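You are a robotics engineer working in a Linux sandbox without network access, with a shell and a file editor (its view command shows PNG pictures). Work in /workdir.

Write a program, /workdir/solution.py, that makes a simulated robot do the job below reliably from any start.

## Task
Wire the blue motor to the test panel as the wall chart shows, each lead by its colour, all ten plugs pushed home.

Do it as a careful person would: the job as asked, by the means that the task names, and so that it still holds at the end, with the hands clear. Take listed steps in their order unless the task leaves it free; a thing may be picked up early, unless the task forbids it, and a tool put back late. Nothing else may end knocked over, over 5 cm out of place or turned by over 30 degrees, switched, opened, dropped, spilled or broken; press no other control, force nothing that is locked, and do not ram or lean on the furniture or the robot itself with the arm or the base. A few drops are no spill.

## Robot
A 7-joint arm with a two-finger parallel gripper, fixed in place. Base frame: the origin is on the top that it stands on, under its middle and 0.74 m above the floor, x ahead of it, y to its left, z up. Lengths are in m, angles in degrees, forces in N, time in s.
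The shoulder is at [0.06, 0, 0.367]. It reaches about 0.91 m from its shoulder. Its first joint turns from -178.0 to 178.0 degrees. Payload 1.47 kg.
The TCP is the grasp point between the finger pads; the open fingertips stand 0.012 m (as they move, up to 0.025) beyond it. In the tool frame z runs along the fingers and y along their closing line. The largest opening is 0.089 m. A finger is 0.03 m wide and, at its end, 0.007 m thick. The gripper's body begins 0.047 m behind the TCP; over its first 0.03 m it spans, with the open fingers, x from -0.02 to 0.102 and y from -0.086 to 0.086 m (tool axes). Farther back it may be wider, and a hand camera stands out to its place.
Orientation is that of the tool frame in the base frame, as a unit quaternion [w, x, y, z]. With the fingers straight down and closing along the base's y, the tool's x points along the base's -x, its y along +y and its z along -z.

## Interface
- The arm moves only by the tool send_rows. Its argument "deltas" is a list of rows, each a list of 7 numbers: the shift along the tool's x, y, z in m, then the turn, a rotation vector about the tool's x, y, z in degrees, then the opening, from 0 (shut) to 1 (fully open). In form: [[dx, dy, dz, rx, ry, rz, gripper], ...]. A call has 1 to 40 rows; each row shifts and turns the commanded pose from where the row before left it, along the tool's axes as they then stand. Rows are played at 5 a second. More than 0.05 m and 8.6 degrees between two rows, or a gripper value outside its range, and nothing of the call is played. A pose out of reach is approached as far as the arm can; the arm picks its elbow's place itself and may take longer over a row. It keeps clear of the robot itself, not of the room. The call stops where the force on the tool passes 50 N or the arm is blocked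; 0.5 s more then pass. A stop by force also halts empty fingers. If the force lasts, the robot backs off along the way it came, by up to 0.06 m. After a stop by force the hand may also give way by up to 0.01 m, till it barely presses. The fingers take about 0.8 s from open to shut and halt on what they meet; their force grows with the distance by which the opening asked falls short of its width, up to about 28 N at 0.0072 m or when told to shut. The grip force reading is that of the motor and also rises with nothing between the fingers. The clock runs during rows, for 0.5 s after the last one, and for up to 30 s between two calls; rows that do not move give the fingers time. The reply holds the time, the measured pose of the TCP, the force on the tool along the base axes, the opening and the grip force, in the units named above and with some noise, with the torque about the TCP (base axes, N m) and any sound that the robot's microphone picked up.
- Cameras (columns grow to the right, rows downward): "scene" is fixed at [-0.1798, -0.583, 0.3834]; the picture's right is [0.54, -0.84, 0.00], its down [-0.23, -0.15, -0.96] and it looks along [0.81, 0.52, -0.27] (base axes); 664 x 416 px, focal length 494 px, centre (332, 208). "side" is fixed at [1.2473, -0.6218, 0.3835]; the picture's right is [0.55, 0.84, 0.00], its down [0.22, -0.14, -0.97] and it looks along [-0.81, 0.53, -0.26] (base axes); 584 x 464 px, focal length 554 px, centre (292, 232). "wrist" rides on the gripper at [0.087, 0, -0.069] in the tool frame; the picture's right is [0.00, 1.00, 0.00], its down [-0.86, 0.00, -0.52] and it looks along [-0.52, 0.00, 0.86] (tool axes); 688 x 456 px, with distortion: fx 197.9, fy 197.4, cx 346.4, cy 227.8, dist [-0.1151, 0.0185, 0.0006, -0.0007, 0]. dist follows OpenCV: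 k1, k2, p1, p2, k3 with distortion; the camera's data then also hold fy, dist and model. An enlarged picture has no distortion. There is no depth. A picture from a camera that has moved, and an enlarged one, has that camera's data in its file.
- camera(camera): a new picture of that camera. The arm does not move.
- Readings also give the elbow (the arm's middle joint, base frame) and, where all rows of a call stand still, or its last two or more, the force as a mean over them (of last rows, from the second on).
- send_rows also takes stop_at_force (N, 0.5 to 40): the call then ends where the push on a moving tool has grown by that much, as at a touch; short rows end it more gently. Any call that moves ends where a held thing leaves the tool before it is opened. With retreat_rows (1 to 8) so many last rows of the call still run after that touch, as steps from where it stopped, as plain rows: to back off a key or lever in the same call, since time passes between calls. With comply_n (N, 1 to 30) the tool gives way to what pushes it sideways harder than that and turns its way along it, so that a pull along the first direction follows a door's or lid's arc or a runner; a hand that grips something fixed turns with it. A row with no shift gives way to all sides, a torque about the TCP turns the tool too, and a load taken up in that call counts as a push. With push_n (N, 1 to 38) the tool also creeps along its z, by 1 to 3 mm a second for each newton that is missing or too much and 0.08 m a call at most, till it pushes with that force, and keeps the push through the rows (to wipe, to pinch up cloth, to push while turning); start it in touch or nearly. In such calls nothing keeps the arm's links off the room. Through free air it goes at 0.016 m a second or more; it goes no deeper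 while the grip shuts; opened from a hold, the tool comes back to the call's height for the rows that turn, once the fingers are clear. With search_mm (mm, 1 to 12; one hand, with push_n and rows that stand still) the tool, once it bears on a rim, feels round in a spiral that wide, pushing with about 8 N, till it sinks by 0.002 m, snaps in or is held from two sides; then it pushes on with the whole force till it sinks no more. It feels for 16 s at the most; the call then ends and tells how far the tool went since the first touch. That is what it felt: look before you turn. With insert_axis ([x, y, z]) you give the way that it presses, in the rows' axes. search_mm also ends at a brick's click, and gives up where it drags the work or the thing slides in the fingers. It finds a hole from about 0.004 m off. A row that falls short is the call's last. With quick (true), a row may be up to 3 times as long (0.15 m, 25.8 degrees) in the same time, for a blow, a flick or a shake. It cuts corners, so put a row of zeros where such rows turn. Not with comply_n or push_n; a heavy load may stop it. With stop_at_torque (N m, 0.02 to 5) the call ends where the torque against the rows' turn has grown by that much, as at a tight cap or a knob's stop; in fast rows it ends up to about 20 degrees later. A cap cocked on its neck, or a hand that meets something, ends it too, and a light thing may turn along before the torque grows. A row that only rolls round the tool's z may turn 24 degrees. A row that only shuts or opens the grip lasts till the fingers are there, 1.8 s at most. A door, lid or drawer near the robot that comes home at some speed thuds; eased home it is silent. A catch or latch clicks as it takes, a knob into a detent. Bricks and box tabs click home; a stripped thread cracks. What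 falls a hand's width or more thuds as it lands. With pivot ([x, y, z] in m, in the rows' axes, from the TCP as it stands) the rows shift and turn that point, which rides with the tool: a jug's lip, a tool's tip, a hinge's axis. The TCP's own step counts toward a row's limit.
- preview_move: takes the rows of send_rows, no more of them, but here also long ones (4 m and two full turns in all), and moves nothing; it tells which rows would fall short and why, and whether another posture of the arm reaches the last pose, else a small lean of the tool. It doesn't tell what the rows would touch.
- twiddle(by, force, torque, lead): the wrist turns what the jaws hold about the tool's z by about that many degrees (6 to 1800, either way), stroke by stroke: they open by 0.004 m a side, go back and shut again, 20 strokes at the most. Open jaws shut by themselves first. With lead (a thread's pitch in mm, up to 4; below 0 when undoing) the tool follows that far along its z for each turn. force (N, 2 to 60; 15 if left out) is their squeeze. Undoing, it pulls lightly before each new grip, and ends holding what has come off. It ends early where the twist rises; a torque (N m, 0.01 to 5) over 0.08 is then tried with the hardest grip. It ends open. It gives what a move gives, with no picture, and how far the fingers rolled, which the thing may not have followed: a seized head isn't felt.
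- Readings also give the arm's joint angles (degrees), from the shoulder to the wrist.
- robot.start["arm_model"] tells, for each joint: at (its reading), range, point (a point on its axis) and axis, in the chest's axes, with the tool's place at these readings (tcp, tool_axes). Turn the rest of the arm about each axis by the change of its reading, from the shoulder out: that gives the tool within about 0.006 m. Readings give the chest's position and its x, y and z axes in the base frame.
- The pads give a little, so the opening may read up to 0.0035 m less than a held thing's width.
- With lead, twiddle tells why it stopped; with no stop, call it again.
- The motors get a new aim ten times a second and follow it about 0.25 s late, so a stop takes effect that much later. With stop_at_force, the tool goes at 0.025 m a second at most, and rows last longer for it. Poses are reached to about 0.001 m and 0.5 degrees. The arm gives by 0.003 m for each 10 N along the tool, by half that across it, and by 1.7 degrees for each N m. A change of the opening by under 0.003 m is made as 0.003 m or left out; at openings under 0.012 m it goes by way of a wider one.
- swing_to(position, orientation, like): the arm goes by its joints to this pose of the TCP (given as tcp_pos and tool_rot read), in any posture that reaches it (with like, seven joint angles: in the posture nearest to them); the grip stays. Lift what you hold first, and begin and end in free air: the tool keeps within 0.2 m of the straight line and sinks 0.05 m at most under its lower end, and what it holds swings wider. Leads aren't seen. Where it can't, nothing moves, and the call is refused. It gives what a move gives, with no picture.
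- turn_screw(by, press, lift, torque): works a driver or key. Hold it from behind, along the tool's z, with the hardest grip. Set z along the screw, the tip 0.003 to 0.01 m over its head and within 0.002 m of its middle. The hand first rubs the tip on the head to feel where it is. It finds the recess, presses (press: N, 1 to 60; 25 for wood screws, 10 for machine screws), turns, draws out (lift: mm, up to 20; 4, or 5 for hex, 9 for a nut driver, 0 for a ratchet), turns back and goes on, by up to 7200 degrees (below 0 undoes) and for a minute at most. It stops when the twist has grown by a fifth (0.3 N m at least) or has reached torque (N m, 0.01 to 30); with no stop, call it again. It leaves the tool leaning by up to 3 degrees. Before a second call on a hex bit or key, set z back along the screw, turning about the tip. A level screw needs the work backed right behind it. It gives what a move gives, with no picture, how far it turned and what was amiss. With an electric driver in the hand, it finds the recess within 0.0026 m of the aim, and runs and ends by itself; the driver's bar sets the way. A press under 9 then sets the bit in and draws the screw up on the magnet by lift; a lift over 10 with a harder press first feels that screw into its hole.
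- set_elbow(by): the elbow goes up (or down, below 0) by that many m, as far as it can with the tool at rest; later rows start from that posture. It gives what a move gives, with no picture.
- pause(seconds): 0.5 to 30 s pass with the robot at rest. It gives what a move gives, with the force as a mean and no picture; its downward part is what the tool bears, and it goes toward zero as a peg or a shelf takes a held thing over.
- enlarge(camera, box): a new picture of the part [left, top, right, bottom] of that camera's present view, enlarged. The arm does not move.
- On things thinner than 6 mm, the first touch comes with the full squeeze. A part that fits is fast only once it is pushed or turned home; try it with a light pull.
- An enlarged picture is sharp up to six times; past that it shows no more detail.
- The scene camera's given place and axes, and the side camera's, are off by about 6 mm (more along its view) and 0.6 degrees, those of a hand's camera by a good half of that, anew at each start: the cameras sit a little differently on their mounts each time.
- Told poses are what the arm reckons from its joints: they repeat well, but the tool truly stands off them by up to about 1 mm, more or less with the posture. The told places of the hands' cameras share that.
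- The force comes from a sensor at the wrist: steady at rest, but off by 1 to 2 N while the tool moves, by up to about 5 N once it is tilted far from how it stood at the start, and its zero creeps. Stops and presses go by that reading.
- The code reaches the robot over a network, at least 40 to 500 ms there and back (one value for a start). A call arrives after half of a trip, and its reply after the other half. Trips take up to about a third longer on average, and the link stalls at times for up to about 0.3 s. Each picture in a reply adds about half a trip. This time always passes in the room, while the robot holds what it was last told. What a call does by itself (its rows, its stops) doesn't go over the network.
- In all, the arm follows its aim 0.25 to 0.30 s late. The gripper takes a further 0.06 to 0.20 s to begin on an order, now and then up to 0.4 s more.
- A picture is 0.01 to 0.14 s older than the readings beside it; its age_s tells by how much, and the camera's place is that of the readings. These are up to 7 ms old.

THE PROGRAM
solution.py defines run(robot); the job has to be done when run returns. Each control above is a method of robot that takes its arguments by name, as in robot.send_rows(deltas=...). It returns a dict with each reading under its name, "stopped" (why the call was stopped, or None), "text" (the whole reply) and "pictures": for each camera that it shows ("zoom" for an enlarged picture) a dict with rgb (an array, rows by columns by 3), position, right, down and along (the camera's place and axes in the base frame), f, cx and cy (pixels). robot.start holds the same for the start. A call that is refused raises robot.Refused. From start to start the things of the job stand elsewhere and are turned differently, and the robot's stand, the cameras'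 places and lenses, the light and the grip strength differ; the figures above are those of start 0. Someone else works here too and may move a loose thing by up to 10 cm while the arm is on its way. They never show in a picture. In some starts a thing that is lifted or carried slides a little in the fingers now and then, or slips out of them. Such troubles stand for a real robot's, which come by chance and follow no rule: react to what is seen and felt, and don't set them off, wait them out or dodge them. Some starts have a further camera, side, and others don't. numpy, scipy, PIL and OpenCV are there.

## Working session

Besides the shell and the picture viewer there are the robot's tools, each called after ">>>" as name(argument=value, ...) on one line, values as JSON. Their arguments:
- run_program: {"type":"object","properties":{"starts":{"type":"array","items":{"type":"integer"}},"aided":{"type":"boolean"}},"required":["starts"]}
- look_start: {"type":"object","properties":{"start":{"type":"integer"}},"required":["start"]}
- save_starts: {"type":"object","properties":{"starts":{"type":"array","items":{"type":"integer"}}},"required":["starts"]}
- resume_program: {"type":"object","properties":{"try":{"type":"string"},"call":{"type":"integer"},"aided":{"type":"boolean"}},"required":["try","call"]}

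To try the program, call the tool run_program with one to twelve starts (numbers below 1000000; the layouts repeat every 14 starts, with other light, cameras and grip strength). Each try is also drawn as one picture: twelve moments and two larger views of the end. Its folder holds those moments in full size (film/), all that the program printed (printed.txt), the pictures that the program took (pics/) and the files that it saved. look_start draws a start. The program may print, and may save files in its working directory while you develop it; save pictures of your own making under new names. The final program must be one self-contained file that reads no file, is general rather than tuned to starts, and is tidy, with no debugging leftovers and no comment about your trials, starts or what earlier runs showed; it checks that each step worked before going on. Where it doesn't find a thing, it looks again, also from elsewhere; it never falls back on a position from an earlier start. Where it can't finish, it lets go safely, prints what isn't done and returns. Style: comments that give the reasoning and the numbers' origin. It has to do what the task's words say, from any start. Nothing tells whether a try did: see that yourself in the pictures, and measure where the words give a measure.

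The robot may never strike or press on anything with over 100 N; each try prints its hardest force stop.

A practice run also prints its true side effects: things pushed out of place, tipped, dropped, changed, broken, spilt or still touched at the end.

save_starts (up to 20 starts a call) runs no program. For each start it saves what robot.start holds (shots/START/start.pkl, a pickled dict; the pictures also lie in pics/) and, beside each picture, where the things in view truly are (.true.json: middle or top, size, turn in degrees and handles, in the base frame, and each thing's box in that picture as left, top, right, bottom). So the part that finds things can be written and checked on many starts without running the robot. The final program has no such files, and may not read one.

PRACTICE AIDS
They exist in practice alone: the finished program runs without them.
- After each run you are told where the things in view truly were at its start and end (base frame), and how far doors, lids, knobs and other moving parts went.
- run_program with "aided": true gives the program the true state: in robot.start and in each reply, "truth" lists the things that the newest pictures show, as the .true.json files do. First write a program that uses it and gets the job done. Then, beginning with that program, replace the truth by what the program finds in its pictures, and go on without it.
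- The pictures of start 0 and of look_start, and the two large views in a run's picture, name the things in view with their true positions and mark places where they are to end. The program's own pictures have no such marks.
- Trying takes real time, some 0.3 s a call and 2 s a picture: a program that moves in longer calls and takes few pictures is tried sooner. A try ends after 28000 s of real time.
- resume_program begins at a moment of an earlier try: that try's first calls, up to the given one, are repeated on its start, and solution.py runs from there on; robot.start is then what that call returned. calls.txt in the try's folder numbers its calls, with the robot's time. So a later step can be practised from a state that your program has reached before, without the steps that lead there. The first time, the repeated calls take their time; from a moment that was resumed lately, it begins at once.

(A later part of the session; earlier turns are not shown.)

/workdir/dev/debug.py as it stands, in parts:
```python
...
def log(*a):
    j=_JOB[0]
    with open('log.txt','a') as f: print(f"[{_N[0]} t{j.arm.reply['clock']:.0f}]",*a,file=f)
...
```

View /workdir/v/a.png

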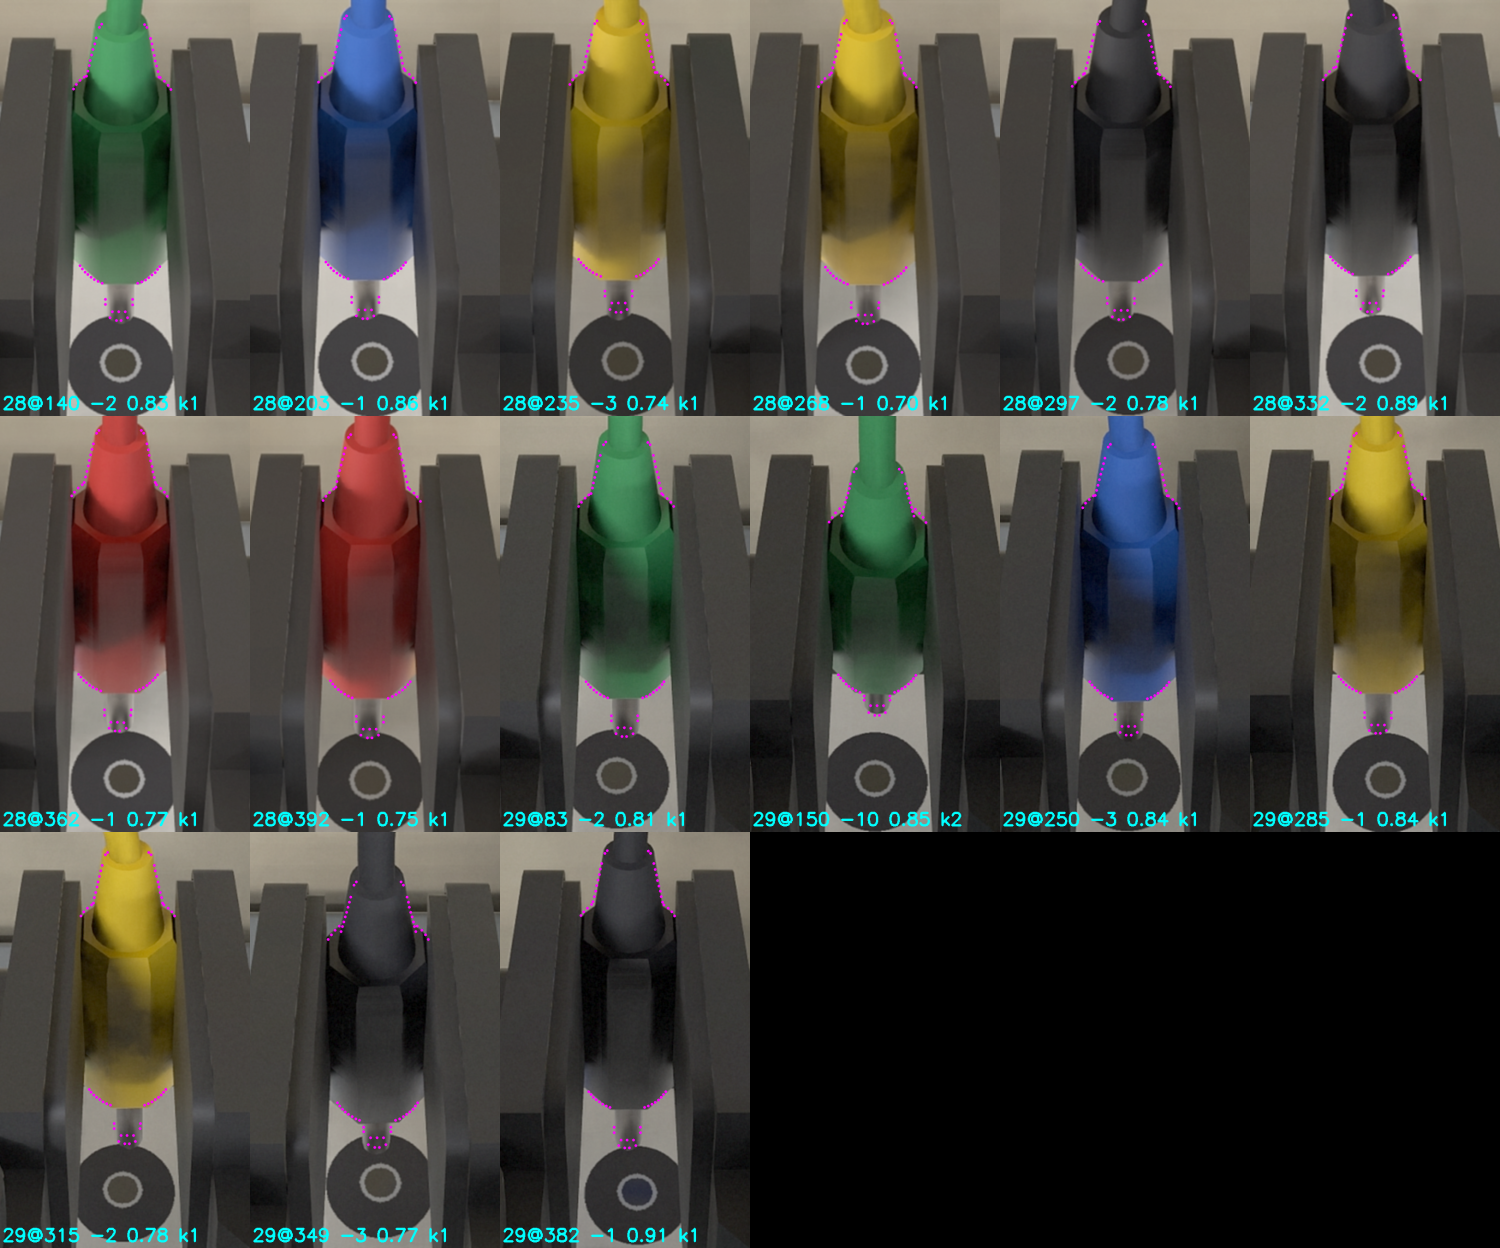

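>>> run_program(starts=[29,32,37,39,34,36,51,61,45,49,55,56])

```text
start 29: the program ran to its end; ended at 654 s after 420 calls; force stops 0; side effects: none; picture: runs/020_start29/film.png
truly, at the start (base frame, m): red test lead middle [0.42, 0.154, 0.003]; red plug middle [0.647, 0.19, 0.006], turned -101.0 degrees; red plug middle [0.193, 0.115, 0.006], turned 98.0 degrees; black test lead middle [0.562, 0.147, 0.004]; black plug middle [0.793, 0.153, 0.006], turned 76.0 degrees; black plug middle [0.33, 0.157, 0.007], turned -166.0 degrees; yellow test lead middle [0.515, 0.111, 0.003]; yellow plug middle [0.746, 0.119, 0.006], turned 61.0 degrees; yellow plug middle [0.3, 0.045, 0.006], turned 104.0 degrees; blue test lead middle [0.652, 0.064, 0.003]; blue plug middle [0.885, 0.053, 0.006], turned -4.0 degrees; blue plug middle [0.42, 0.075, 0.006], turned 57.0 degrees; green test lead middle [0.425, 0.009, 0.003]; green plug middle [0.655, 0.047, 0.006], turned 42.0 degrees; green plug middle [0.195, -0.03, 0.006], turned 79.0 degrees; rewound blue motor middle [0.44, -0.118, 0.07], turned 178.0 degrees
truly, at the end (base frame, m): red test lead middle [0.552, 0.083, 0.035]; red plug middle [0.705, -0.02, 0.062], turned 150.0 degrees; red plug middle [0.443, -0.019, 0.062], turned 175.0 degrees; black test lead middle [0.523, 0.08, 0.033]; black plug middle [0.641, -0.042, 0.062], turned -154.0 degrees; black plug middle [0.409, -0.018, 0.062], turned 178.0 degrees; yellow test lead middle [0.604, 0.087, 0.033]; yellow plug middle [0.77, 0.002, 0.062], turned -161.0 degrees; yellow plug middle [0.477, -0.021, 0.062], turned 154.0 degrees; blue test lead middle [0.524, 0.073, 0.03]; blue plug middle [0.674, -0.031, 0.062], turned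 -161.0 degrees; blue plug middle [0.375, -0.017, 0.062], turned 178.0 degrees; green test lead middle [0.582, 0.078, 0.031]; green plug middle [0.738, -0.009, 0.062], turned -109.0 degrees; green plug middle [0.511, -0.022, 0.062], turned 157.0 degrees; rewound blue motor middle [0.44, -0.119, 0.07], turned 178.0 degrees
All ten plugs are home.

start 32: the program ran to its end; ended at 723 s after 443 calls; force stops 0; side effects: none; picture: runs/020_start32/film.png
truly, at the start (base frame, m): red test lead middle [0.501, 0.375, 0.003]; red plug middle [0.342, 0.205, 0.006], turned -92.0 degrees; red plug middle [0.66, 0.545, 0.006], turned -73.0 degrees; black test lead middle [0.283, 0.309, 0.004]; black plug middle [0.163, 0.116, 0.007], turned -45.0 degrees; black plug middle [0.384, 0.517, 0.006], turned 144.0 degrees; yellow test lead middle [0.46, 0.417, 0.003]; yellow plug middle [0.288, 0.26, 0.006], turned -77.0 degrees; yellow plug middle [0.632, 0.574, 0.006], turned -112.0 degrees; blue test lead middle [0.344, 0.366, 0.004]; blue plug middle [0.168, 0.215, 0.006], turned -77.0 degrees; blue plug middle [0.519, 0.519, 0.006], turned -53.0 degrees; green test lead middle [0.388, 0.464, 0.003]; green plug middle [0.218, 0.308, 0.006], turned -40.0 degrees; green plug middle [0.562, 0.618, 0.006], turned -48.0 degrees; grey test panel middle [0.147, 0.445, 0.07], turned 37.0 degrees
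truly, at the end (base frame, m): red test lead middle [0.35, 0.389, 0.038]; red plug middle [0.199, 0.376, 0.062], turned 57.0 degrees; red plug middle [0.373, 0.571, 0.062], turned 128.0 degrees; black test lead middle [0.371, 0.407, 0.031]; black plug middle [0.253, 0.416, 0.062], turned -144.0 degrees; black plug middle [0.402, 0.588, 0.062], turned 30.0 degrees; yellow test lead middle [0.308, 0.367, 0.045]; yellow plug middle [0.145, 0.335, 0.062], turned 74.0 degrees; yellow plug middle [0.344, 0.554, 0.062], turned -104.0 degrees; blue test lead middle [0.386, 0.422, 0.034]; blue plug middle [0.226, 0.396, 0.062], turned 91.0 degrees; blue plug middle [0.431, 0.605, 0.062], turned 30.0 degrees; green test lead middle [0.324, 0.378, 0.031]; green plug middle [0.172, 0.355, 0.062], turned 48.0 degrees; green plug middle [0.314, 0.537, 0.062], turned 30.0 degrees; grey test panel middle [0.147, 0.445, 0.07], turned 37.0 degrees
All ten plugs are home.

start 37: the program ran to its end; ended at 849 s after 442 calls; force stops 0; side effects: none; picture: runs/020_start37/film.png
truly, at the start (base frame, m): red test lead middle [0.301, -0.521, 0.003]; red plug middle [0.138, -0.355, 0.006], turned 176.0 degrees; red plug middle [0.465, -0.687, 0.006], turned -165.0 degrees; black test lead middle [0.239, -0.387, 0.003]; black plug middle [0.072, -0.224, 0.006], turned 172.0 degrees; black plug middle [0.39, -0.563, 0.006], turned 152.0 degrees; yellow test lead middle [0.351, -0.472, 0.003]; yellow plug middle [0.192, -0.302, 0.006], turned -170.0 degrees; yellow plug middle [0.509, -0.643, 0.006], turned 153.0 degrees; blue test lead middle [0.353, -0.353, 0.003]; blue plug middle [0.22, -0.162, 0.006], turned 73.0 degrees; blue plug middle [0.487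, -0.544, 0.006], turned -170.0 degrees; green test lead middle [0.479, -0.388, 0.003]; green plug middle [0.308, -0.231, 0.006], turned 145.0 degrees; green plug middle [0.663, -0.531, 0.006], turned -165.0 degrees; grey test panel middle [0.37, -0.148, 0.07], turned -45.0 degrees
truly, at the end (base frame, m): red test lead middle [0.307, -0.373, 0.035]; red plug middle [0.308, -0.209, 0.062], turned -27.0 degrees; red plug middle [0.478, -0.403, 0.062], turned 56.0 degrees; black test lead middle [0.338, -0.413, 0.031]; black plug middle [0.356, -0.257, 0.062], turned 53.0 degrees; black plug middle [0.495, -0.433, 0.062], turned -133.0 degrees; yellow test lead middle [0.294, -0.339, 0.033]; yellow plug middle [0.26, -0.161, 0.062], turned -44.0 degrees; yellow plug middle [0.46, -0.374, 0.062], turned -104.0 degrees; blue test lead middle [0.342, -0.403, 0.033]; blue plug middle [0.332, -0.233, 0.062], turned -45.0 degrees; blue plug middle [0.512, -0.462, 0.062], turned -109.0 degrees; green test lead middle [0.275, -0.333, 0.031]; green plug middle [0.284, -0.185, 0.062], turned 26.0 degrees; green plug middle [0.443, -0.345, 0.062], turned -59.0 degrees; grey test panel middle [0.37, -0.148, 0.07], turned -45.0 degrees
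All ten plugs are home.

start 39: the program ran to its end; ended at 888 s after 478 calls; force stops 0; side effects: none; picture: runs/020_start39/film.png
truly, at the start (base frame, m): red test lead middle [0.624, -0.24, 0.003]; red plug middle [0.392, -0.247, 0.006], turned -137.0 degrees; red plug middle [0.857, -0.233, 0.006], turned -118.0 degrees; black test lead middle [0.437, -0.196, 0.003]; black plug middle [0.204, -0.189, 0.006], turned -118.0 degrees; black plug middle [0.67, -0.204, 0.006], turned -130.0 degrees; yellow test lead middle [0.658, -0.098, 0.003]; yellow plug middle [0.441, -0.039, 0.006], turned -101.0 degrees; yellow plug middle [0.871, -0.157, 0.006], turned -92.0 degrees; blue test lead middle [0.479, -0.152, 0.003]; blue plug middle [0.246, -0.153, 0.006], turned 170.0 degrees; blue plug middle [0.712, -0.152, 0.006], turned -112.0 degrees; green test lead middle [0.562, -0.1, 0.004]; green plug middle [0.332, -0.066, 0.006], turned -172.0 degrees; green plug middle [0.793, -0.122, 0.006], turned -82.0 degrees; grey test panel middle [0.408, 0.102, 0.07], turned 0.0 degrees
truly, at the end (base frame, m): red test lead middle [0.529, -0.122, 0.032]; red plug middle [0.409, 0.015, 0.062], turned 47.0 degrees; red plug middle [0.669, -0.058, 0.062], turned 139.0 degrees; black test lead middle [0.578, -0.127, 0.031]; black plug middle [0.477, 0.015, 0.062], turned 8.0 degrees; black plug middle [0.703, -0.058, 0.062], turned -173.0 degrees; yellow test lead middle [0.482, -0.109, 0.027]; yellow plug middle [0.341, 0.014, 0.062], turned 11.0 degrees; yellow plug middle [0.635, -0.058, 0.062], turned 0.0 degrees; blue test lead middle [0.579, -0.114, 0.035]; blue plug middle [0.443, 0.015, 0.062], turned 8.0 degrees; blue plug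 middle [0.737, -0.057, 0.062], turned 0.0 degrees; green test lead middle [0.516, -0.096, 0.037]; green plug middle [0.375, 0.014, 0.062], turned 62.0 degrees; green plug middle [0.601, -0.058, 0.062], turned 1.0 degrees; rewound blue motor middle [0.668, 0.041, 0.07], turned 0.0 degrees
All ten plugs are home.

start 34: the program ran to its end; ended at 848 s after 454 calls; force stops 0; side effects: none; picture: runs/020_start34/film.png
truly, at the start (base frame, m): red test lead middle [0.593, -0.264, 0.003]; red plug middle [0.36, -0.257, 0.006], turned -140.0 degrees; red plug middle [0.826, -0.27, 0.006], turned -121.0 degrees; black test lead middle [0.46, -0.217, 0.003]; black plug middle [0.227, -0.221, 0.006], turned -115.0 degrees; black plug middle [0.693, -0.212, 0.006], turned -127.0 degrees; yellow test lead middle [0.549, -0.168, 0.003]; yellow plug middle [0.317, -0.187, 0.006], turned -113.0 degrees; yellow plug middle [0.782, -0.15, 0.006], turned -147.0 degrees; blue test lead middle [0.459, -0.054, 0.003]; blue plug middle [0.226, -0.058, 0.006], turned 179.0 degrees; blue plug middle [0.692, -0.049, 0.006], turned -119.0 degrees; green test lead middle [0.644, -0.142, 0.003]; green plug middle [0.412, -0.154, 0.006], turned -144.0 degrees; green plug middle [0.877, -0.129, 0.006], turned -107.0 degrees; grey test panel middle [0.389, 0.03, 0.07], turned 3.0 degrees
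truly, at the end (base frame, m): red test lead middle [0.522, -0.132, 0.035]; red plug middle [0.394, -0.057, 0.062], turned 48.0 degrees; red plug middle [0.633, 0.008, 0.062], turned 104.0 degrees; black test lead middle [0.564, -0.133, 0.03]; black plug middle [0.461, -0.053, 0.062], turned 20.0 degrees; black plug middle [0.668, 0.007, 0.062], turned -1.0 degrees; yellow test lead middle [0.477, -0.124, 0.032]; yellow plug middle [0.326, -0.061, 0.062], turned 4.0 degrees; yellow plug middle [0.6, 0.008, 0.062], turned -53.0 degrees; blue test lead middle [0.551, -0.104, 0.032]; blue plug middle [0.427, -0.055, 0.062], turned -4.0 degrees; blue plug middle [0.702, 0.007, 0.062], turned -1.0 degrees; green test lead middle [0.477, -0.136, 0.031]; green plug middle [0.36, -0.059, 0.062], turned 159.0 degrees; green plug middle [0.566, 0.009, 0.062], turned -2.0 degrees; grey test panel middle [0.389, 0.03, 0.07], turned 3.0 degrees
All ten plugs are home.

start 36: the program ran to its end; ended at 784 s after 391 calls; force stops 0; side effects: none; picture: runs/020_start36/film.png
truly, at the start (base frame, m): red test lead middle [0.549, -0.232, 0.004]; red plug middle [0.324, -0.29, 0.006], turned 109.0 degrees; red plug middle [0.78, -0.221, 0.006], turned -94.0 degrees; black test lead middle [0.464, -0.227, 0.003]; black plug middle [0.232, -0.244, 0.006], turned 170.0 degrees; black plug middle [0.692, -0.186, 0.007], turned 19.0 degrees; yellow test lead middle [0.596, -0.165, 0.003]; yellow plug middle [0.364, -0.188, 0.006], turned -122.0 degrees; yellow plug middle [0.828, -0.142, 0.006], turned -152.0 degrees; blue test lead middle [0.421, -0.16, 0.003]; blue plug middle [0.188, -0.166, 0.006], turned -166.0 degrees; blue plug middle [0.653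, -0.141, 0.006], turned -113.0 degrees; green test lead middle [0.564, -0.095, 0.003]; green plug middle [0.331, -0.103, 0.006], turned -145.0 degrees; green plug middle [0.797, -0.087, 0.006], turned -108.0 degrees; grey test panel middle [0.35, 0.042, 0.07], turned 5.0 degrees
truly, at the end (base frame, m): red test lead middle [0.499, -0.165, 0.034]; red plug middle [0.358, -0.045, 0.062], turned 6.0 degrees; red plug middle [0.622, -0.082, 0.062], turned 1.0 degrees; black test lead middle [0.53, -0.165, 0.032]; black plug middle [0.426, -0.039, 0.062], turned 24.0 degrees; black plug middle [0.656, -0.08, 0.062], turned -158.0 degrees; yellow test lead middle [0.451, -0.157, 0.037]; yellow plug middle [0.29, -0.051, 0.062], turned 5.0 degrees; yellow plug middle [0.588, -0.083, 0.062], turned -5.0 degrees; blue test lead middle [0.537, -0.148, 0.029]; blue plug middle [0.392, -0.042, 0.062], turned 26.0 degrees; blue plug middle [0.69, -0.078, 0.062], turned -130.0 degrees; green test lead middle [0.462, -0.151, 0.03]; green plug middle [0.324, -0.048, 0.062], turned -3.0 degrees; green plug middle [0.554, -0.085, 0.062], turned -7.0 degrees; rewound blue motor middle [0.616, 0.017, 0.07], turned 3.0 degrees
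All ten plugs are home.

start 51: the program ran to its end; ended at 1212 s after 723 calls; force stops 0; side effects: none; picture: runs/020_start51/film.png
truly, at the start (base frame, m): red test lead middle [0.301, -0.521, 0.003]; red plug middle [0.138, -0.355, 0.006], turned 176.0 degrees; red plug middle [0.465, -0.687, 0.006], turned -165.0 degrees; black test lead middle [0.239, -0.387, 0.003]; black plug middle [0.072, -0.224, 0.006], turned 172.0 degrees; black plug middle [0.39, -0.563, 0.006], turned 152.0 degrees; yellow test lead middle [0.351, -0.472, 0.003]; yellow plug middle [0.192, -0.302, 0.006], turned -170.0 degrees; yellow plug middle [0.509, -0.643, 0.006], turned 153.0 degrees; blue test lead middle [0.353, -0.353, 0.003]; blue plug middle [0.22, -0.162, 0.006], turned 73.0 degrees; blue plug middle [0.487, -0.544, 0.006], turned -170.0 degrees; green test lead middle [0.479, -0.388, 0.003]; green plug middle [0.308, -0.231, 0.006], turned 145.0 degrees; green plug middle [0.663, -0.531, 0.006], turned -165.0 degrees
truly, at the end (base frame, m): red test lead middle [0.318, -0.38, 0.031]; red plug middle [0.308, -0.209, 0.062], turned 83.0 degrees; red plug middle [0.478, -0.403, 0.062], turned -168.0 degrees; black test lead middle [0.335, -0.407, 0.029]; black plug middle [0.356, -0.257, 0.062], turned -24.0 degrees; black plug middle [0.495, -0.432, 0.062], turned -59.0 degrees; yellow test lead middle [0.299, -0.335, 0.034]; yellow plug middle [0.26, -0.161, 0.062], turned -45.0 degrees; yellow plug middle [0.46, -0.374, 0.062], turned 146.0 degrees; blue test lead middle [0.342, -0.394, 0.027]; blue plug middle [0.332, -0.233, 0.062], turned -52.0 degrees; blue plug middle [0.512, -0.462, 0.062], turned 169.0 degrees; green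 test lead middle [0.304, -0.336, 0.025]; green plug middle [0.284, -0.185, 0.062], turned 134.0 degrees; green plug middle [0.443, -0.345, 0.062], turned -59.0 degrees; grey test panel middle [0.37, -0.148, 0.07], turned -45.0 degrees
All ten plugs are home.

start 61: the program ran to its end; ended at 1486 s after 796 calls; force stops 1, the hardest at 50 N; side effects: none; picture: runs/020_start61/film.png
truly, at the start (base frame, m): red test lead middle [0.5, 0.349, 0.003]; red plug middle [0.329, 0.191, 0.006], turned 165.0 degrees; red plug middle [0.672, 0.506, 0.006], turned -90.0 degrees; black test lead middle [0.394, 0.281, 0.003]; black plug middle [0.236, 0.11, 0.006], turned -70.0 degrees; black plug middle [0.553, 0.452, 0.006], turned -80.0 degrees; yellow test lead middle [0.475, 0.43, 0.003]; yellow plug middle [0.316, 0.259, 0.006], turned -71.0 degrees; yellow plug middle [0.634, 0.601, 0.006], turned -104.0 degrees; blue test lead middle [0.316, 0.331, 0.003]; blue plug middle [0.161, 0.158, 0.006], turned -134.0 degrees; blue plug middle [0.471, 0.505, 0.006], turned -72.0 degrees; green test lead middle [0.343, 0.421, 0.003]; green plug middle [0.181, 0.253, 0.006], turned -101.0 degrees; green plug middle [0.505, 0.589, 0.006], turned -64.0 degrees
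truly, at the end (base frame, m): red test lead middle [0.349, 0.331, 0.038]; red plug middle [0.184, 0.31, 0.062], turned 106.0 degrees; red plug middle [0.366, 0.502, 0.062], turned -90.0 degrees; black test lead middle [0.388, 0.366, 0.033]; black plug middle [0.232, 0.358, 0.062], turned -136.0 degrees; black plug middle [0.39, 0.526, 0.062], turned -136.0 degrees; yellow test lead middle [0.306, 0.305, 0.036]; yellow plug middle [0.135, 0.263, 0.062], turned -138.0 degrees; yellow plug middle [0.342, 0.478, 0.062], turned 19.0 degrees; blue test lead middle [0.376, 0.374, 0.033]; blue plug middle [0.208, 0.334, 0.062], turned 72.0 degrees; blue plug middle [0.415, 0.55, 0.062], turned 44.0 degrees; green test lead middle [0.321, 0.305, 0.033]; green plug middle [0.159, 0.286, 0.062], turned 44.0 degrees; green plug middle [0.318, 0.455, 0.062], turned 23.0 degrees; grey test panel middle [0.123, 0.373, 0.07], turned 44.0 degrees
All ten plugs are home.

start 45: the program ran to its end; ended at 1227 s after 675 calls; force stops 0; side effects: none; picture: runs/020_start45/film.png
truly, at the start (base frame, m): red test lead middle [0.644, -0.147, 0.003]; red plug middle [0.411, -0.136, 0.006], turned -141.0 degrees; red plug middle [0.876, -0.157, 0.006], turned -122.0 degrees; black test lead middle [0.503, -0.103, 0.003]; black plug middle [0.273, -0.095, 0.006], turned -86.0 degrees; black plug middle [0.735, -0.125, 0.006], turned 76.0 degrees; yellow test lead middle [0.592, -0.051, 0.004]; yellow plug middle [0.362, -0.072, 0.006], turned -90.0 degrees; yellow plug middle [0.824, -0.041, 0.006], turned -164.0 degrees; blue test lead middle [0.51, -0.068, 0.004]; blue plug middle [0.291, -0.14, 0.006], turned 93.0 degrees; blue plug middle [0.74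, -0.033, 0.006], turned -78.0 degrees; green test lead middle [0.642, 0.012, 0.003]; green plug middle [0.411, -0.014, 0.006], turned -141.0 degrees; green plug middle [0.874, 0.039, 0.006], turned -104.0 degrees
truly, at the end (base frame, m): red test lead middle [0.555, -0.073, 0.033]; red plug middle [0.414, 0.033, 0.062], turned 34.0 degrees; red plug middle [0.68, 0.028, 0.062], turned 96.0 degrees; black test lead middle [0.601, -0.071, 0.029]; black plug middle [0.482, 0.042, 0.062], turned 43.0 degrees; black plug middle [0.714, 0.032, 0.062], turned -137.0 degrees; yellow test lead middle [0.511, -0.057, 0.029]; yellow plug middle [0.347, 0.023, 0.062], turned 47.0 degrees; yellow plug middle [0.647, 0.024, 0.062], turned -100.0 degrees; blue test lead middle [0.589, -0.042, 0.032]; blue plug middle [0.448, 0.037, 0.062], turned 22.0 degrees; blue plug middle [0.748, 0.036, 0.062], turned -174.0 degrees; green test lead middle [0.53, -0.066, 0.031]; green plug middle [0.381, 0.028, 0.062], turned 33.0 degrees; green plug middle [0.613, 0.02, 0.062], turned 7.0 degrees; rewound blue motor middle [0.668, 0.126, 0.07], turned 7.0 degrees
All ten plugs are home.

start 49: the program ran to its end; ended at 985 s after 484 calls; force stops 0; side effects: none; picture: runs/020_start49/film.png
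truly, at the start (base frame, m): red test lead middle [0.286, -0.498, 0.003]; red plug middle [0.113, -0.343, 0.006], turned 180.0 degrees; red plug middle [0.46, -0.654, 0.006], turned -161.0 degrees; black test lead middle [0.22, -0.395, 0.003]; black plug middle [0.05, -0.236, 0.006], turned -160.0 degrees; black plug middle [0.39, -0.554, 0.006], turned -171.0 degrees; yellow test lead middle [0.363, -0.459, 0.003]; yellow plug middle [0.196, -0.297, 0.006], turned -162.0 degrees; yellow plug middle [0.531, -0.621, 0.006], turned 165.0 degrees; blue test lead middle [0.311, -0.325, 0.003]; blue plug middle [0.154, -0.152, 0.006], turned 130.0 degrees; blue plug middle [0.468, -0.497, 0.006], turned -168.0 degrees; green test lead middle [0.391, -0.377, 0.003]; green plug middle [0.246, -0.194, 0.006], turned 161.0 degrees; green plug middle [0.536, -0.559, 0.006], turned -162.0 degrees; grey test panel middle [0.384, -0.152, 0.07], turned -51.0 degrees
truly, at the end (base frame, m): red test lead middle [0.315, -0.371, 0.033]; red plug middle [0.317, -0.207, 0.062], turned -100.0 degrees; red plug middle [0.477, -0.401, 0.062], turned 129.0 degrees; black test lead middle [0.332, -0.407, 0.03]; black plug middle [0.36, -0.26, 0.062], turned -13.0 degrees; black plug middle [0.491, -0.432, 0.062], turned 136.0 degrees; yellow test lead middle [0.293, -0.327, 0.034]; yellow plug middle [0.274, -0.155, 0.062], turned -50.0 degrees; yellow plug middle [0.463, -0.37, 0.062], turned -84.0 degrees; blue test lead middle [0.338, -0.382, 0.027]; blue plug middle [0.339, -0.234, 0.062], turned -24.0 degrees; blue plug middle [0.506, -0.462, 0.062], turned -121.0 degrees; green test lead middle [0.299, -0.338, 0.028]; green plug middle [0.296, -0.181, 0.062], turned 129.0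 degrees; green plug middle [0.448, -0.339, 0.062], turned 122.0 degrees; grey test panel middle [0.384, -0.152, 0.07], turned -51.0 degrees
All ten plugs are home.

start 55: the program ran to its end; ended at 774 s after 493 calls; force stops 0; side effects: none; picture: runs/020_start55/film.png
truly, at the start (base frame, m): red test lead middle [0.46, 0.181, 0.003]; red plug middle [0.292, 0.019, 0.006], turned -95.0 degrees; red plug middle [0.628, 0.342, 0.006], turned -76.0 degrees; black test lead middle [0.422, 0.207, 0.003]; black plug middle [0.258, 0.041, 0.006], turned -71.0 degrees; black plug middle [0.587, 0.372, 0.006], turned -83.0 degrees; yellow test lead middle [0.461, 0.299, 0.003]; yellow plug middle [0.31, 0.121, 0.006], turned -68.0 degrees; yellow plug middle [0.612, 0.476, 0.006], turned -102.0 degrees; blue test lead middle [0.359, 0.253, 0.003]; blue plug middle [0.201, 0.082, 0.006], turned -134.0 degrees; blue plug middle [0.517, 0.425, 0.006], turned -73.0 degrees; green test lead middle [0.412, 0.346, 0.003]; green plug middle [0.254, 0.174, 0.006], turned -100.0 degrees; green plug middle [0.568, 0.518, 0.006], turned -63.0 degrees; grey test panel middle [0.209, 0.331, 0.07], turned 44.0 degrees
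truly, at the end (base frame, m): red test lead middle [0.434, 0.278, 0.037]; red plug middle [0.269, 0.268, 0.062], turned 82.0 degrees; red plug middle [0.455, 0.444, 0.062], turned 48.0 degrees; black test lead middle [0.468, 0.308, 0.034]; black plug middle [0.318, 0.315, 0.062], turned 60.0 degrees; black plug middle [0.478, 0.469, 0.062], turned 47.0 degrees; yellow test lead middle [0.397, 0.257, 0.033]; yellow plug middle [0.22, 0.221, 0.062], turned 44.0 degrees; yellow plug middle [0.433, 0.419, 0.062], turned 21.0 degrees; blue test lead middle [0.446, 0.32, 0.034]; blue plug middle [0.294, 0.291, 0.062], turned 50.0 degrees; blue plug middle [0.501, 0.494, 0.062], turned 48.0 degrees; green test lead middle [0.415, 0.263, 0.031]; green plug middle [0.245, 0.244, 0.062], turned 83.0 degrees; green plug middle [0.41, 0.394, 0.062], turned 47.0 degrees; grey test panel middle [0.209, 0.331, 0.07], turned 44.0 degrees
All ten plugs are home.

start 56: the program ran to its end; ended at 750 s after 451 calls; force stops 0; side effects: none; picture: runs/020_start56/film.png
truly, at the start (base frame, m): red test lead middle [0.574, -0.255, 0.003]; red plug middle [0.343, -0.266, 0.006], turned -88.0 degrees; red plug middle [0.805, -0.252, 0.006], turned -99.0 degrees; black test lead middle [0.504, -0.243, 0.005]; black plug middle [0.273, -0.239, 0.006], turned 90.0 degrees; black plug middle [0.733, -0.269, 0.006], turned -91.0 degrees; yellow test lead middle [0.584, -0.173, 0.003]; yellow plug middle [0.352, -0.157, 0.006], turned -105.0 degrees; yellow plug middle [0.814, -0.177, 0.006], turned -150.0 degrees; blue test lead middle [0.473, -0.173, 0.004]; blue plug middle [0.244, -0.191, 0.006], turned 92.0 degrees; blue plug middle [0.699, -0.13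, 0.006], turned -79.0 degrees; green test lead middle [0.618, -0.063, 0.003]; green plug middle [0.386, -0.038, 0.006], turned -153.0 degrees; green plug middle [0.85, -0.087, 0.006], turned -116.0 degrees; grey test panel middle [0.35, 0.065, 0.07], turned -2.0 degrees
truly, at the end (base frame, m): red test lead middle [0.447, -0.131, 0.036]; red plug middle [0.347, -0.022, 0.062], turned 16.0 degrees; red plug middle [0.587, -0.02, 0.062], turned -109.0 degrees; black test lead middle [0.496, -0.142, 0.03]; black plug middle [0.415, -0.024, 0.062], turned -2.0 degrees; black plug middle [0.617, -0.036, 0.062], turned -28.0 degrees; yellow test lead middle [0.429, -0.107, 0.035]; yellow plug middle [0.279, -0.02, 0.062], turned -1.0 degrees; yellow plug middle [0.557, -0.004, 0.062], turned -62.0 degrees; blue test lead middle [0.474, -0.129, 0.033]; blue plug middle [0.381, -0.023, 0.062], turned 8.0 degrees; blue plug middle [0.647, -0.051, 0.062], turned -80.0 degrees; green test lead middle [0.423, -0.113, 0.035]; green plug middle [0.313, -0.021, 0.062], turned 178.0 degrees; green plug middle [0.527, 0.011, 0.062], turned -27.0 degrees; grey test panel middle [0.35, 0.065, 0.07], turned -2.0 degrees
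All ten plugs are home.
```

```bash
cd /workdir && rm -rf dev/src_v5 && cp -r src dev/src_v5
cat > dev/sum.sh <<'EOF'
#!/bin/bash
cd /workdir
for d in runs/$1_start*; do f=$d/log.txt; echo "${d#runs/}: drags $(grep -c Drag $f) picks $(grep -c Pick $f) troubles $(grep -c TROUBLE $f) snaps $(grep -c snap $d/trace.txt) in $(grep -c '\] in ' $f) jam $(grep -c JAM $f) boot $(grep -c boot $f) reloc $(grep -c relocated $f) caught $(grep -c caught $f) snag $(grep -c snagged $f) thud $(grep -c thud $d/trace.txt) maxgap $(grep inspect $f | tail -2 | grep -o ': [-0-9.N]*' | tr -d ': ' | sort -g | tail -1)"; done
grep -h TROUBLE runs/$1_start*/log.txt | sed 's/.*TROUBLE//; s/[0-9.]\+ m/# m/; s/red\|green\|blue\|yellow\|black/C/' | sort | uniq -c
EOF
chmod +x dev/sum.sh; dev/sum.sh 020
```

```text
020_start29: drags 2 picks 10 troubles 0 snaps 10 in 12 jam 1 boot 0 reloc 0 caught 0 snag 0 thud 0 maxgap 2.0
020_start32: drags 3 picks 14 troubles 4 snaps 10 in 11 jam 0 boot 0 reloc 0 caught 0 snag 0 thud 0 maxgap 2.0
020_start34: drags 6 picks 10 troubles 0 snaps 10 in 10 jam 0 boot 0 reloc 0 caught 0 snag 0 thud 0 maxgap 1.5
020_start36: drags 2 picks 10 troubles 0 snaps 10 in 10 jam 0 boot 0 reloc 0 caught 0 snag 0 thud 0 maxgap 1.0
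020_start37: drags 7 picks 10 troubles 1 snaps 10 in 10 jam 0 boot 0 reloc 0 caught 0 snag 0 thud 0 maxgap 1.5
020_start39: drags 7 picks 10 troubles 2 snaps 10 in 12 jam 0 boot 0 reloc 0 caught 0 snag 0 thud 0 maxgap 2.0
020_start45: drags 17 picks 14 troubles 7 snaps 10 in 10 jam 0 boot 0 reloc 0 caught 0 snag 0 thud 0 maxgap 1.5
020_start49: drags 7 picks 10 troubles 0 snaps 10 in 13 jam 0 boot 0 reloc 0 caught 0 snag 0 thud 0 maxgap 2.0
020_start51: drags 18 picks 14 troubles 7 snaps 10 in 17 jam 0 boot 0 reloc 0 caught 2 snag 0 thud 0 maxgap 2.0
020_start55: drags 7 picks 10 troubles 0 snaps 10 in 14 jam 0 boot 0 reloc 0 caught 0 snag 0 thud 0 maxgap 1.5
020_start56: drags 5 picks 10 troubles 0 snaps 10 in 12 jam 0 boot 0 reloc 0 caught 0 snag 0 thud 0 maxgap 1.5
020_start61: drags 25 picks 12 troubles 10 snaps 10 in 12 jam 0 boot 0 reloc 2 caught 0 snag 0 thud 0 maxgap 1.5
      8  the C plug can't be taken as it lies
     23  the fingers came down on something
```

```bash
cd /workdir && grep -v "letters\|step\|ring\|picked\|miss\|push [0-9]" runs/020_start61/log.txt | cut -c1-130 | grep -v "\] in .* 0.0 0.0 0$" | head -90; grep -n "passed its limit" runs/020_start61/trace.txt | cut -c1-260
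```

```text
[18 t23] nudge panel [0]
[23 t35] nudged [0.2522 0.3446 0.0732] [ 0.3 -0.7 -0.4]
[27 t45] relocated panel [0.0049 0.0026 0.062 ] 2.4
[27 t45] nudge panel [0]
[32 t58] nudged [0.2517 0.3577 0.08  ] [ 0.  -0.6 -0.4]
[36 t68] relocated panel [0.0073 0.0047 0.062 ] 3.5
[39 t72] order ['green', 'blue', 'yellow', 'black', 'red']
[39 t72] yellow Drag plug [0.317 0.262] [-0.078 -0.078] -3 
[55 t108] the green plug at the motor Pick
[87 t167] green Drag cable [0.336 0.39 ] [ 0.145 -0.039] 0 
[94 t178] TROUBLE the fingers came down on something
[99 t191] green Drag RAKE [0.19  0.257] [ 0.035 -0.035] 0 
[111 t215] green Drag plug [0.223 0.261] [ 0.015 -0.026] 5 
[129 t251] blue Drag plug [0.47  0.506] [0.026 0.015] 13 
[146 t286] green Drag cable [0.252 0.259] [ 0.025 -0.043] 19 
[164 t322] yellow Drag plug [0.234 0.183] [-0.008 -0.029] 26 
[181 t357] the green plug at the panel Pick
[186 t367] TROUBLE the green plug can't be taken as it lies
[192 t381] the green plug at the panel Pick
[197 t391] TROUBLE the green plug can't be taken as it lies
[203 t404] black Drag plug [0.553 0.451] [0.021 0.021] 0 
[219 t438] green Drag plug [0.267 0.193] [-0.015 -0.026] -11 
[238 t475] black Drag plug [0.573 0.473] [-0.021 -0.021] 2 
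[255 t510] black Drag cable [0.53 0.41] [0.015 0.026] -7 
[273 t546] green Drag cable [0.284 0.26 ] [ 0.069 -0.04 ] 0 
[291 t582] black Drag cable [0.511 0.392] [-0.035  0.035] 0 
[310 t622] green Drag plug [0.249 0.146] [0.008 0.029] -9 
[317 t635] TROUBLE the fingers came down on something
[323 t650] black Drag plug [0.551 0.489] [ 0.029 -0.008] 12 
[329 t662] TROUBLE the fingers came down on something
[334 t675] green Drag plug [0.25  0.146] [0.008 0.029] -9 
[341 t688] TROUBLE the fingers came down on something
[347 t704] the blue plug at the panel Pick
[377 t754] blue Drag plug [0.497 0.508] [0.008 0.029] 34 
[394 t788] the blue plug at the motor Pick
[425 t836] the yellow plug at the panel Pick
[459 t891] yellow Drag plug [0.49  0.455] [ 0.   -0.05] 0 
[475 t924] the yellow plug at the motor Pick
[512 t979] the black plug at the motor Pick
[547 t1033] black Drag plug [0.282 0.156] [-0.043  0.025] -34 HIGH
[554 t1046] TROUBLE the fingers came down on something
[560 t1061] black Drag plug [0.27  0.136] [-0.069  0.04 ] -54 HIGH
[567 t1073] TROUBLE the fingers came down on something
[573 t1088] black Drag plug [0.283 0.157] [-0.043  0.025] -34 HIGH
[580 t1101] TROUBLE the fingers came down on something
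[586 t1116] red Drag plug [0.343 0.206] [0.029 0.008] -9 
[603 t1150] black Drag plug [0.271 0.136] [0.03 0.  ] 14 
[610 t1164] TROUBLE the fingers came down on something
[616 t1179] black Drag plug [0.271 0.135] [0.03 0.  ] 14 
[634 t1214] the black plug at the panel Pick
[668 t1272] the red plug at the panel Pick
[690 t1310] in 0.0016 [ 0.1 -0.8  0. ] 0.0 0.0 5
[696 t1317] in 0.0073 [ 0.4 -4.9  1.2] 0.0 0.0 -5
[710 t1338] the red plug at the motor Pick
[742 t1392] green Drag cable [0.287 0.184] [-0.015 -0.026] 5 
[759 t1425] the green plug at the panel Pick
[791 t1480] inspect panel {'green': 1.5, 'blue': 1.5, 'yellow': 1.5, 'black': 0.5, 'red': 1.5}
[793 t1483] inspect motor {'green': 1.5, 'blue': 1.0, 'yellow': 1.5, 'black': 1.0, 'red': 1.0}
624:624 send_rows {'stop_at_force': 4} 1 t 1192.9 [0.2719, 0.1349, 0.0304] F [0.4, -0.2, -0.5] gap 0.0176 J [32.8, 19.0, -0.7, 168.9, -1.4, -7.9, -25.6] STOP stopped in row 1: the force on the tool passed its limit at 50 N (the readings are from after the stop
```

```bash
cd /workdir; wc -l src/*; ls
```

```text
    81 src/00_head.py
   110 src/10_picture.py
    63 src/20_bench.py
   270 src/30_arm.py
   193 src/40_devices.py
   114 src/50_chart.py
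   239 src/60_leads.py
   515 src/70_plans.py
   469 src/80_job.py
    17 src/90_run.py
  2071 total
dev
pics
runs
shots
solution.py
src
start0
v
```

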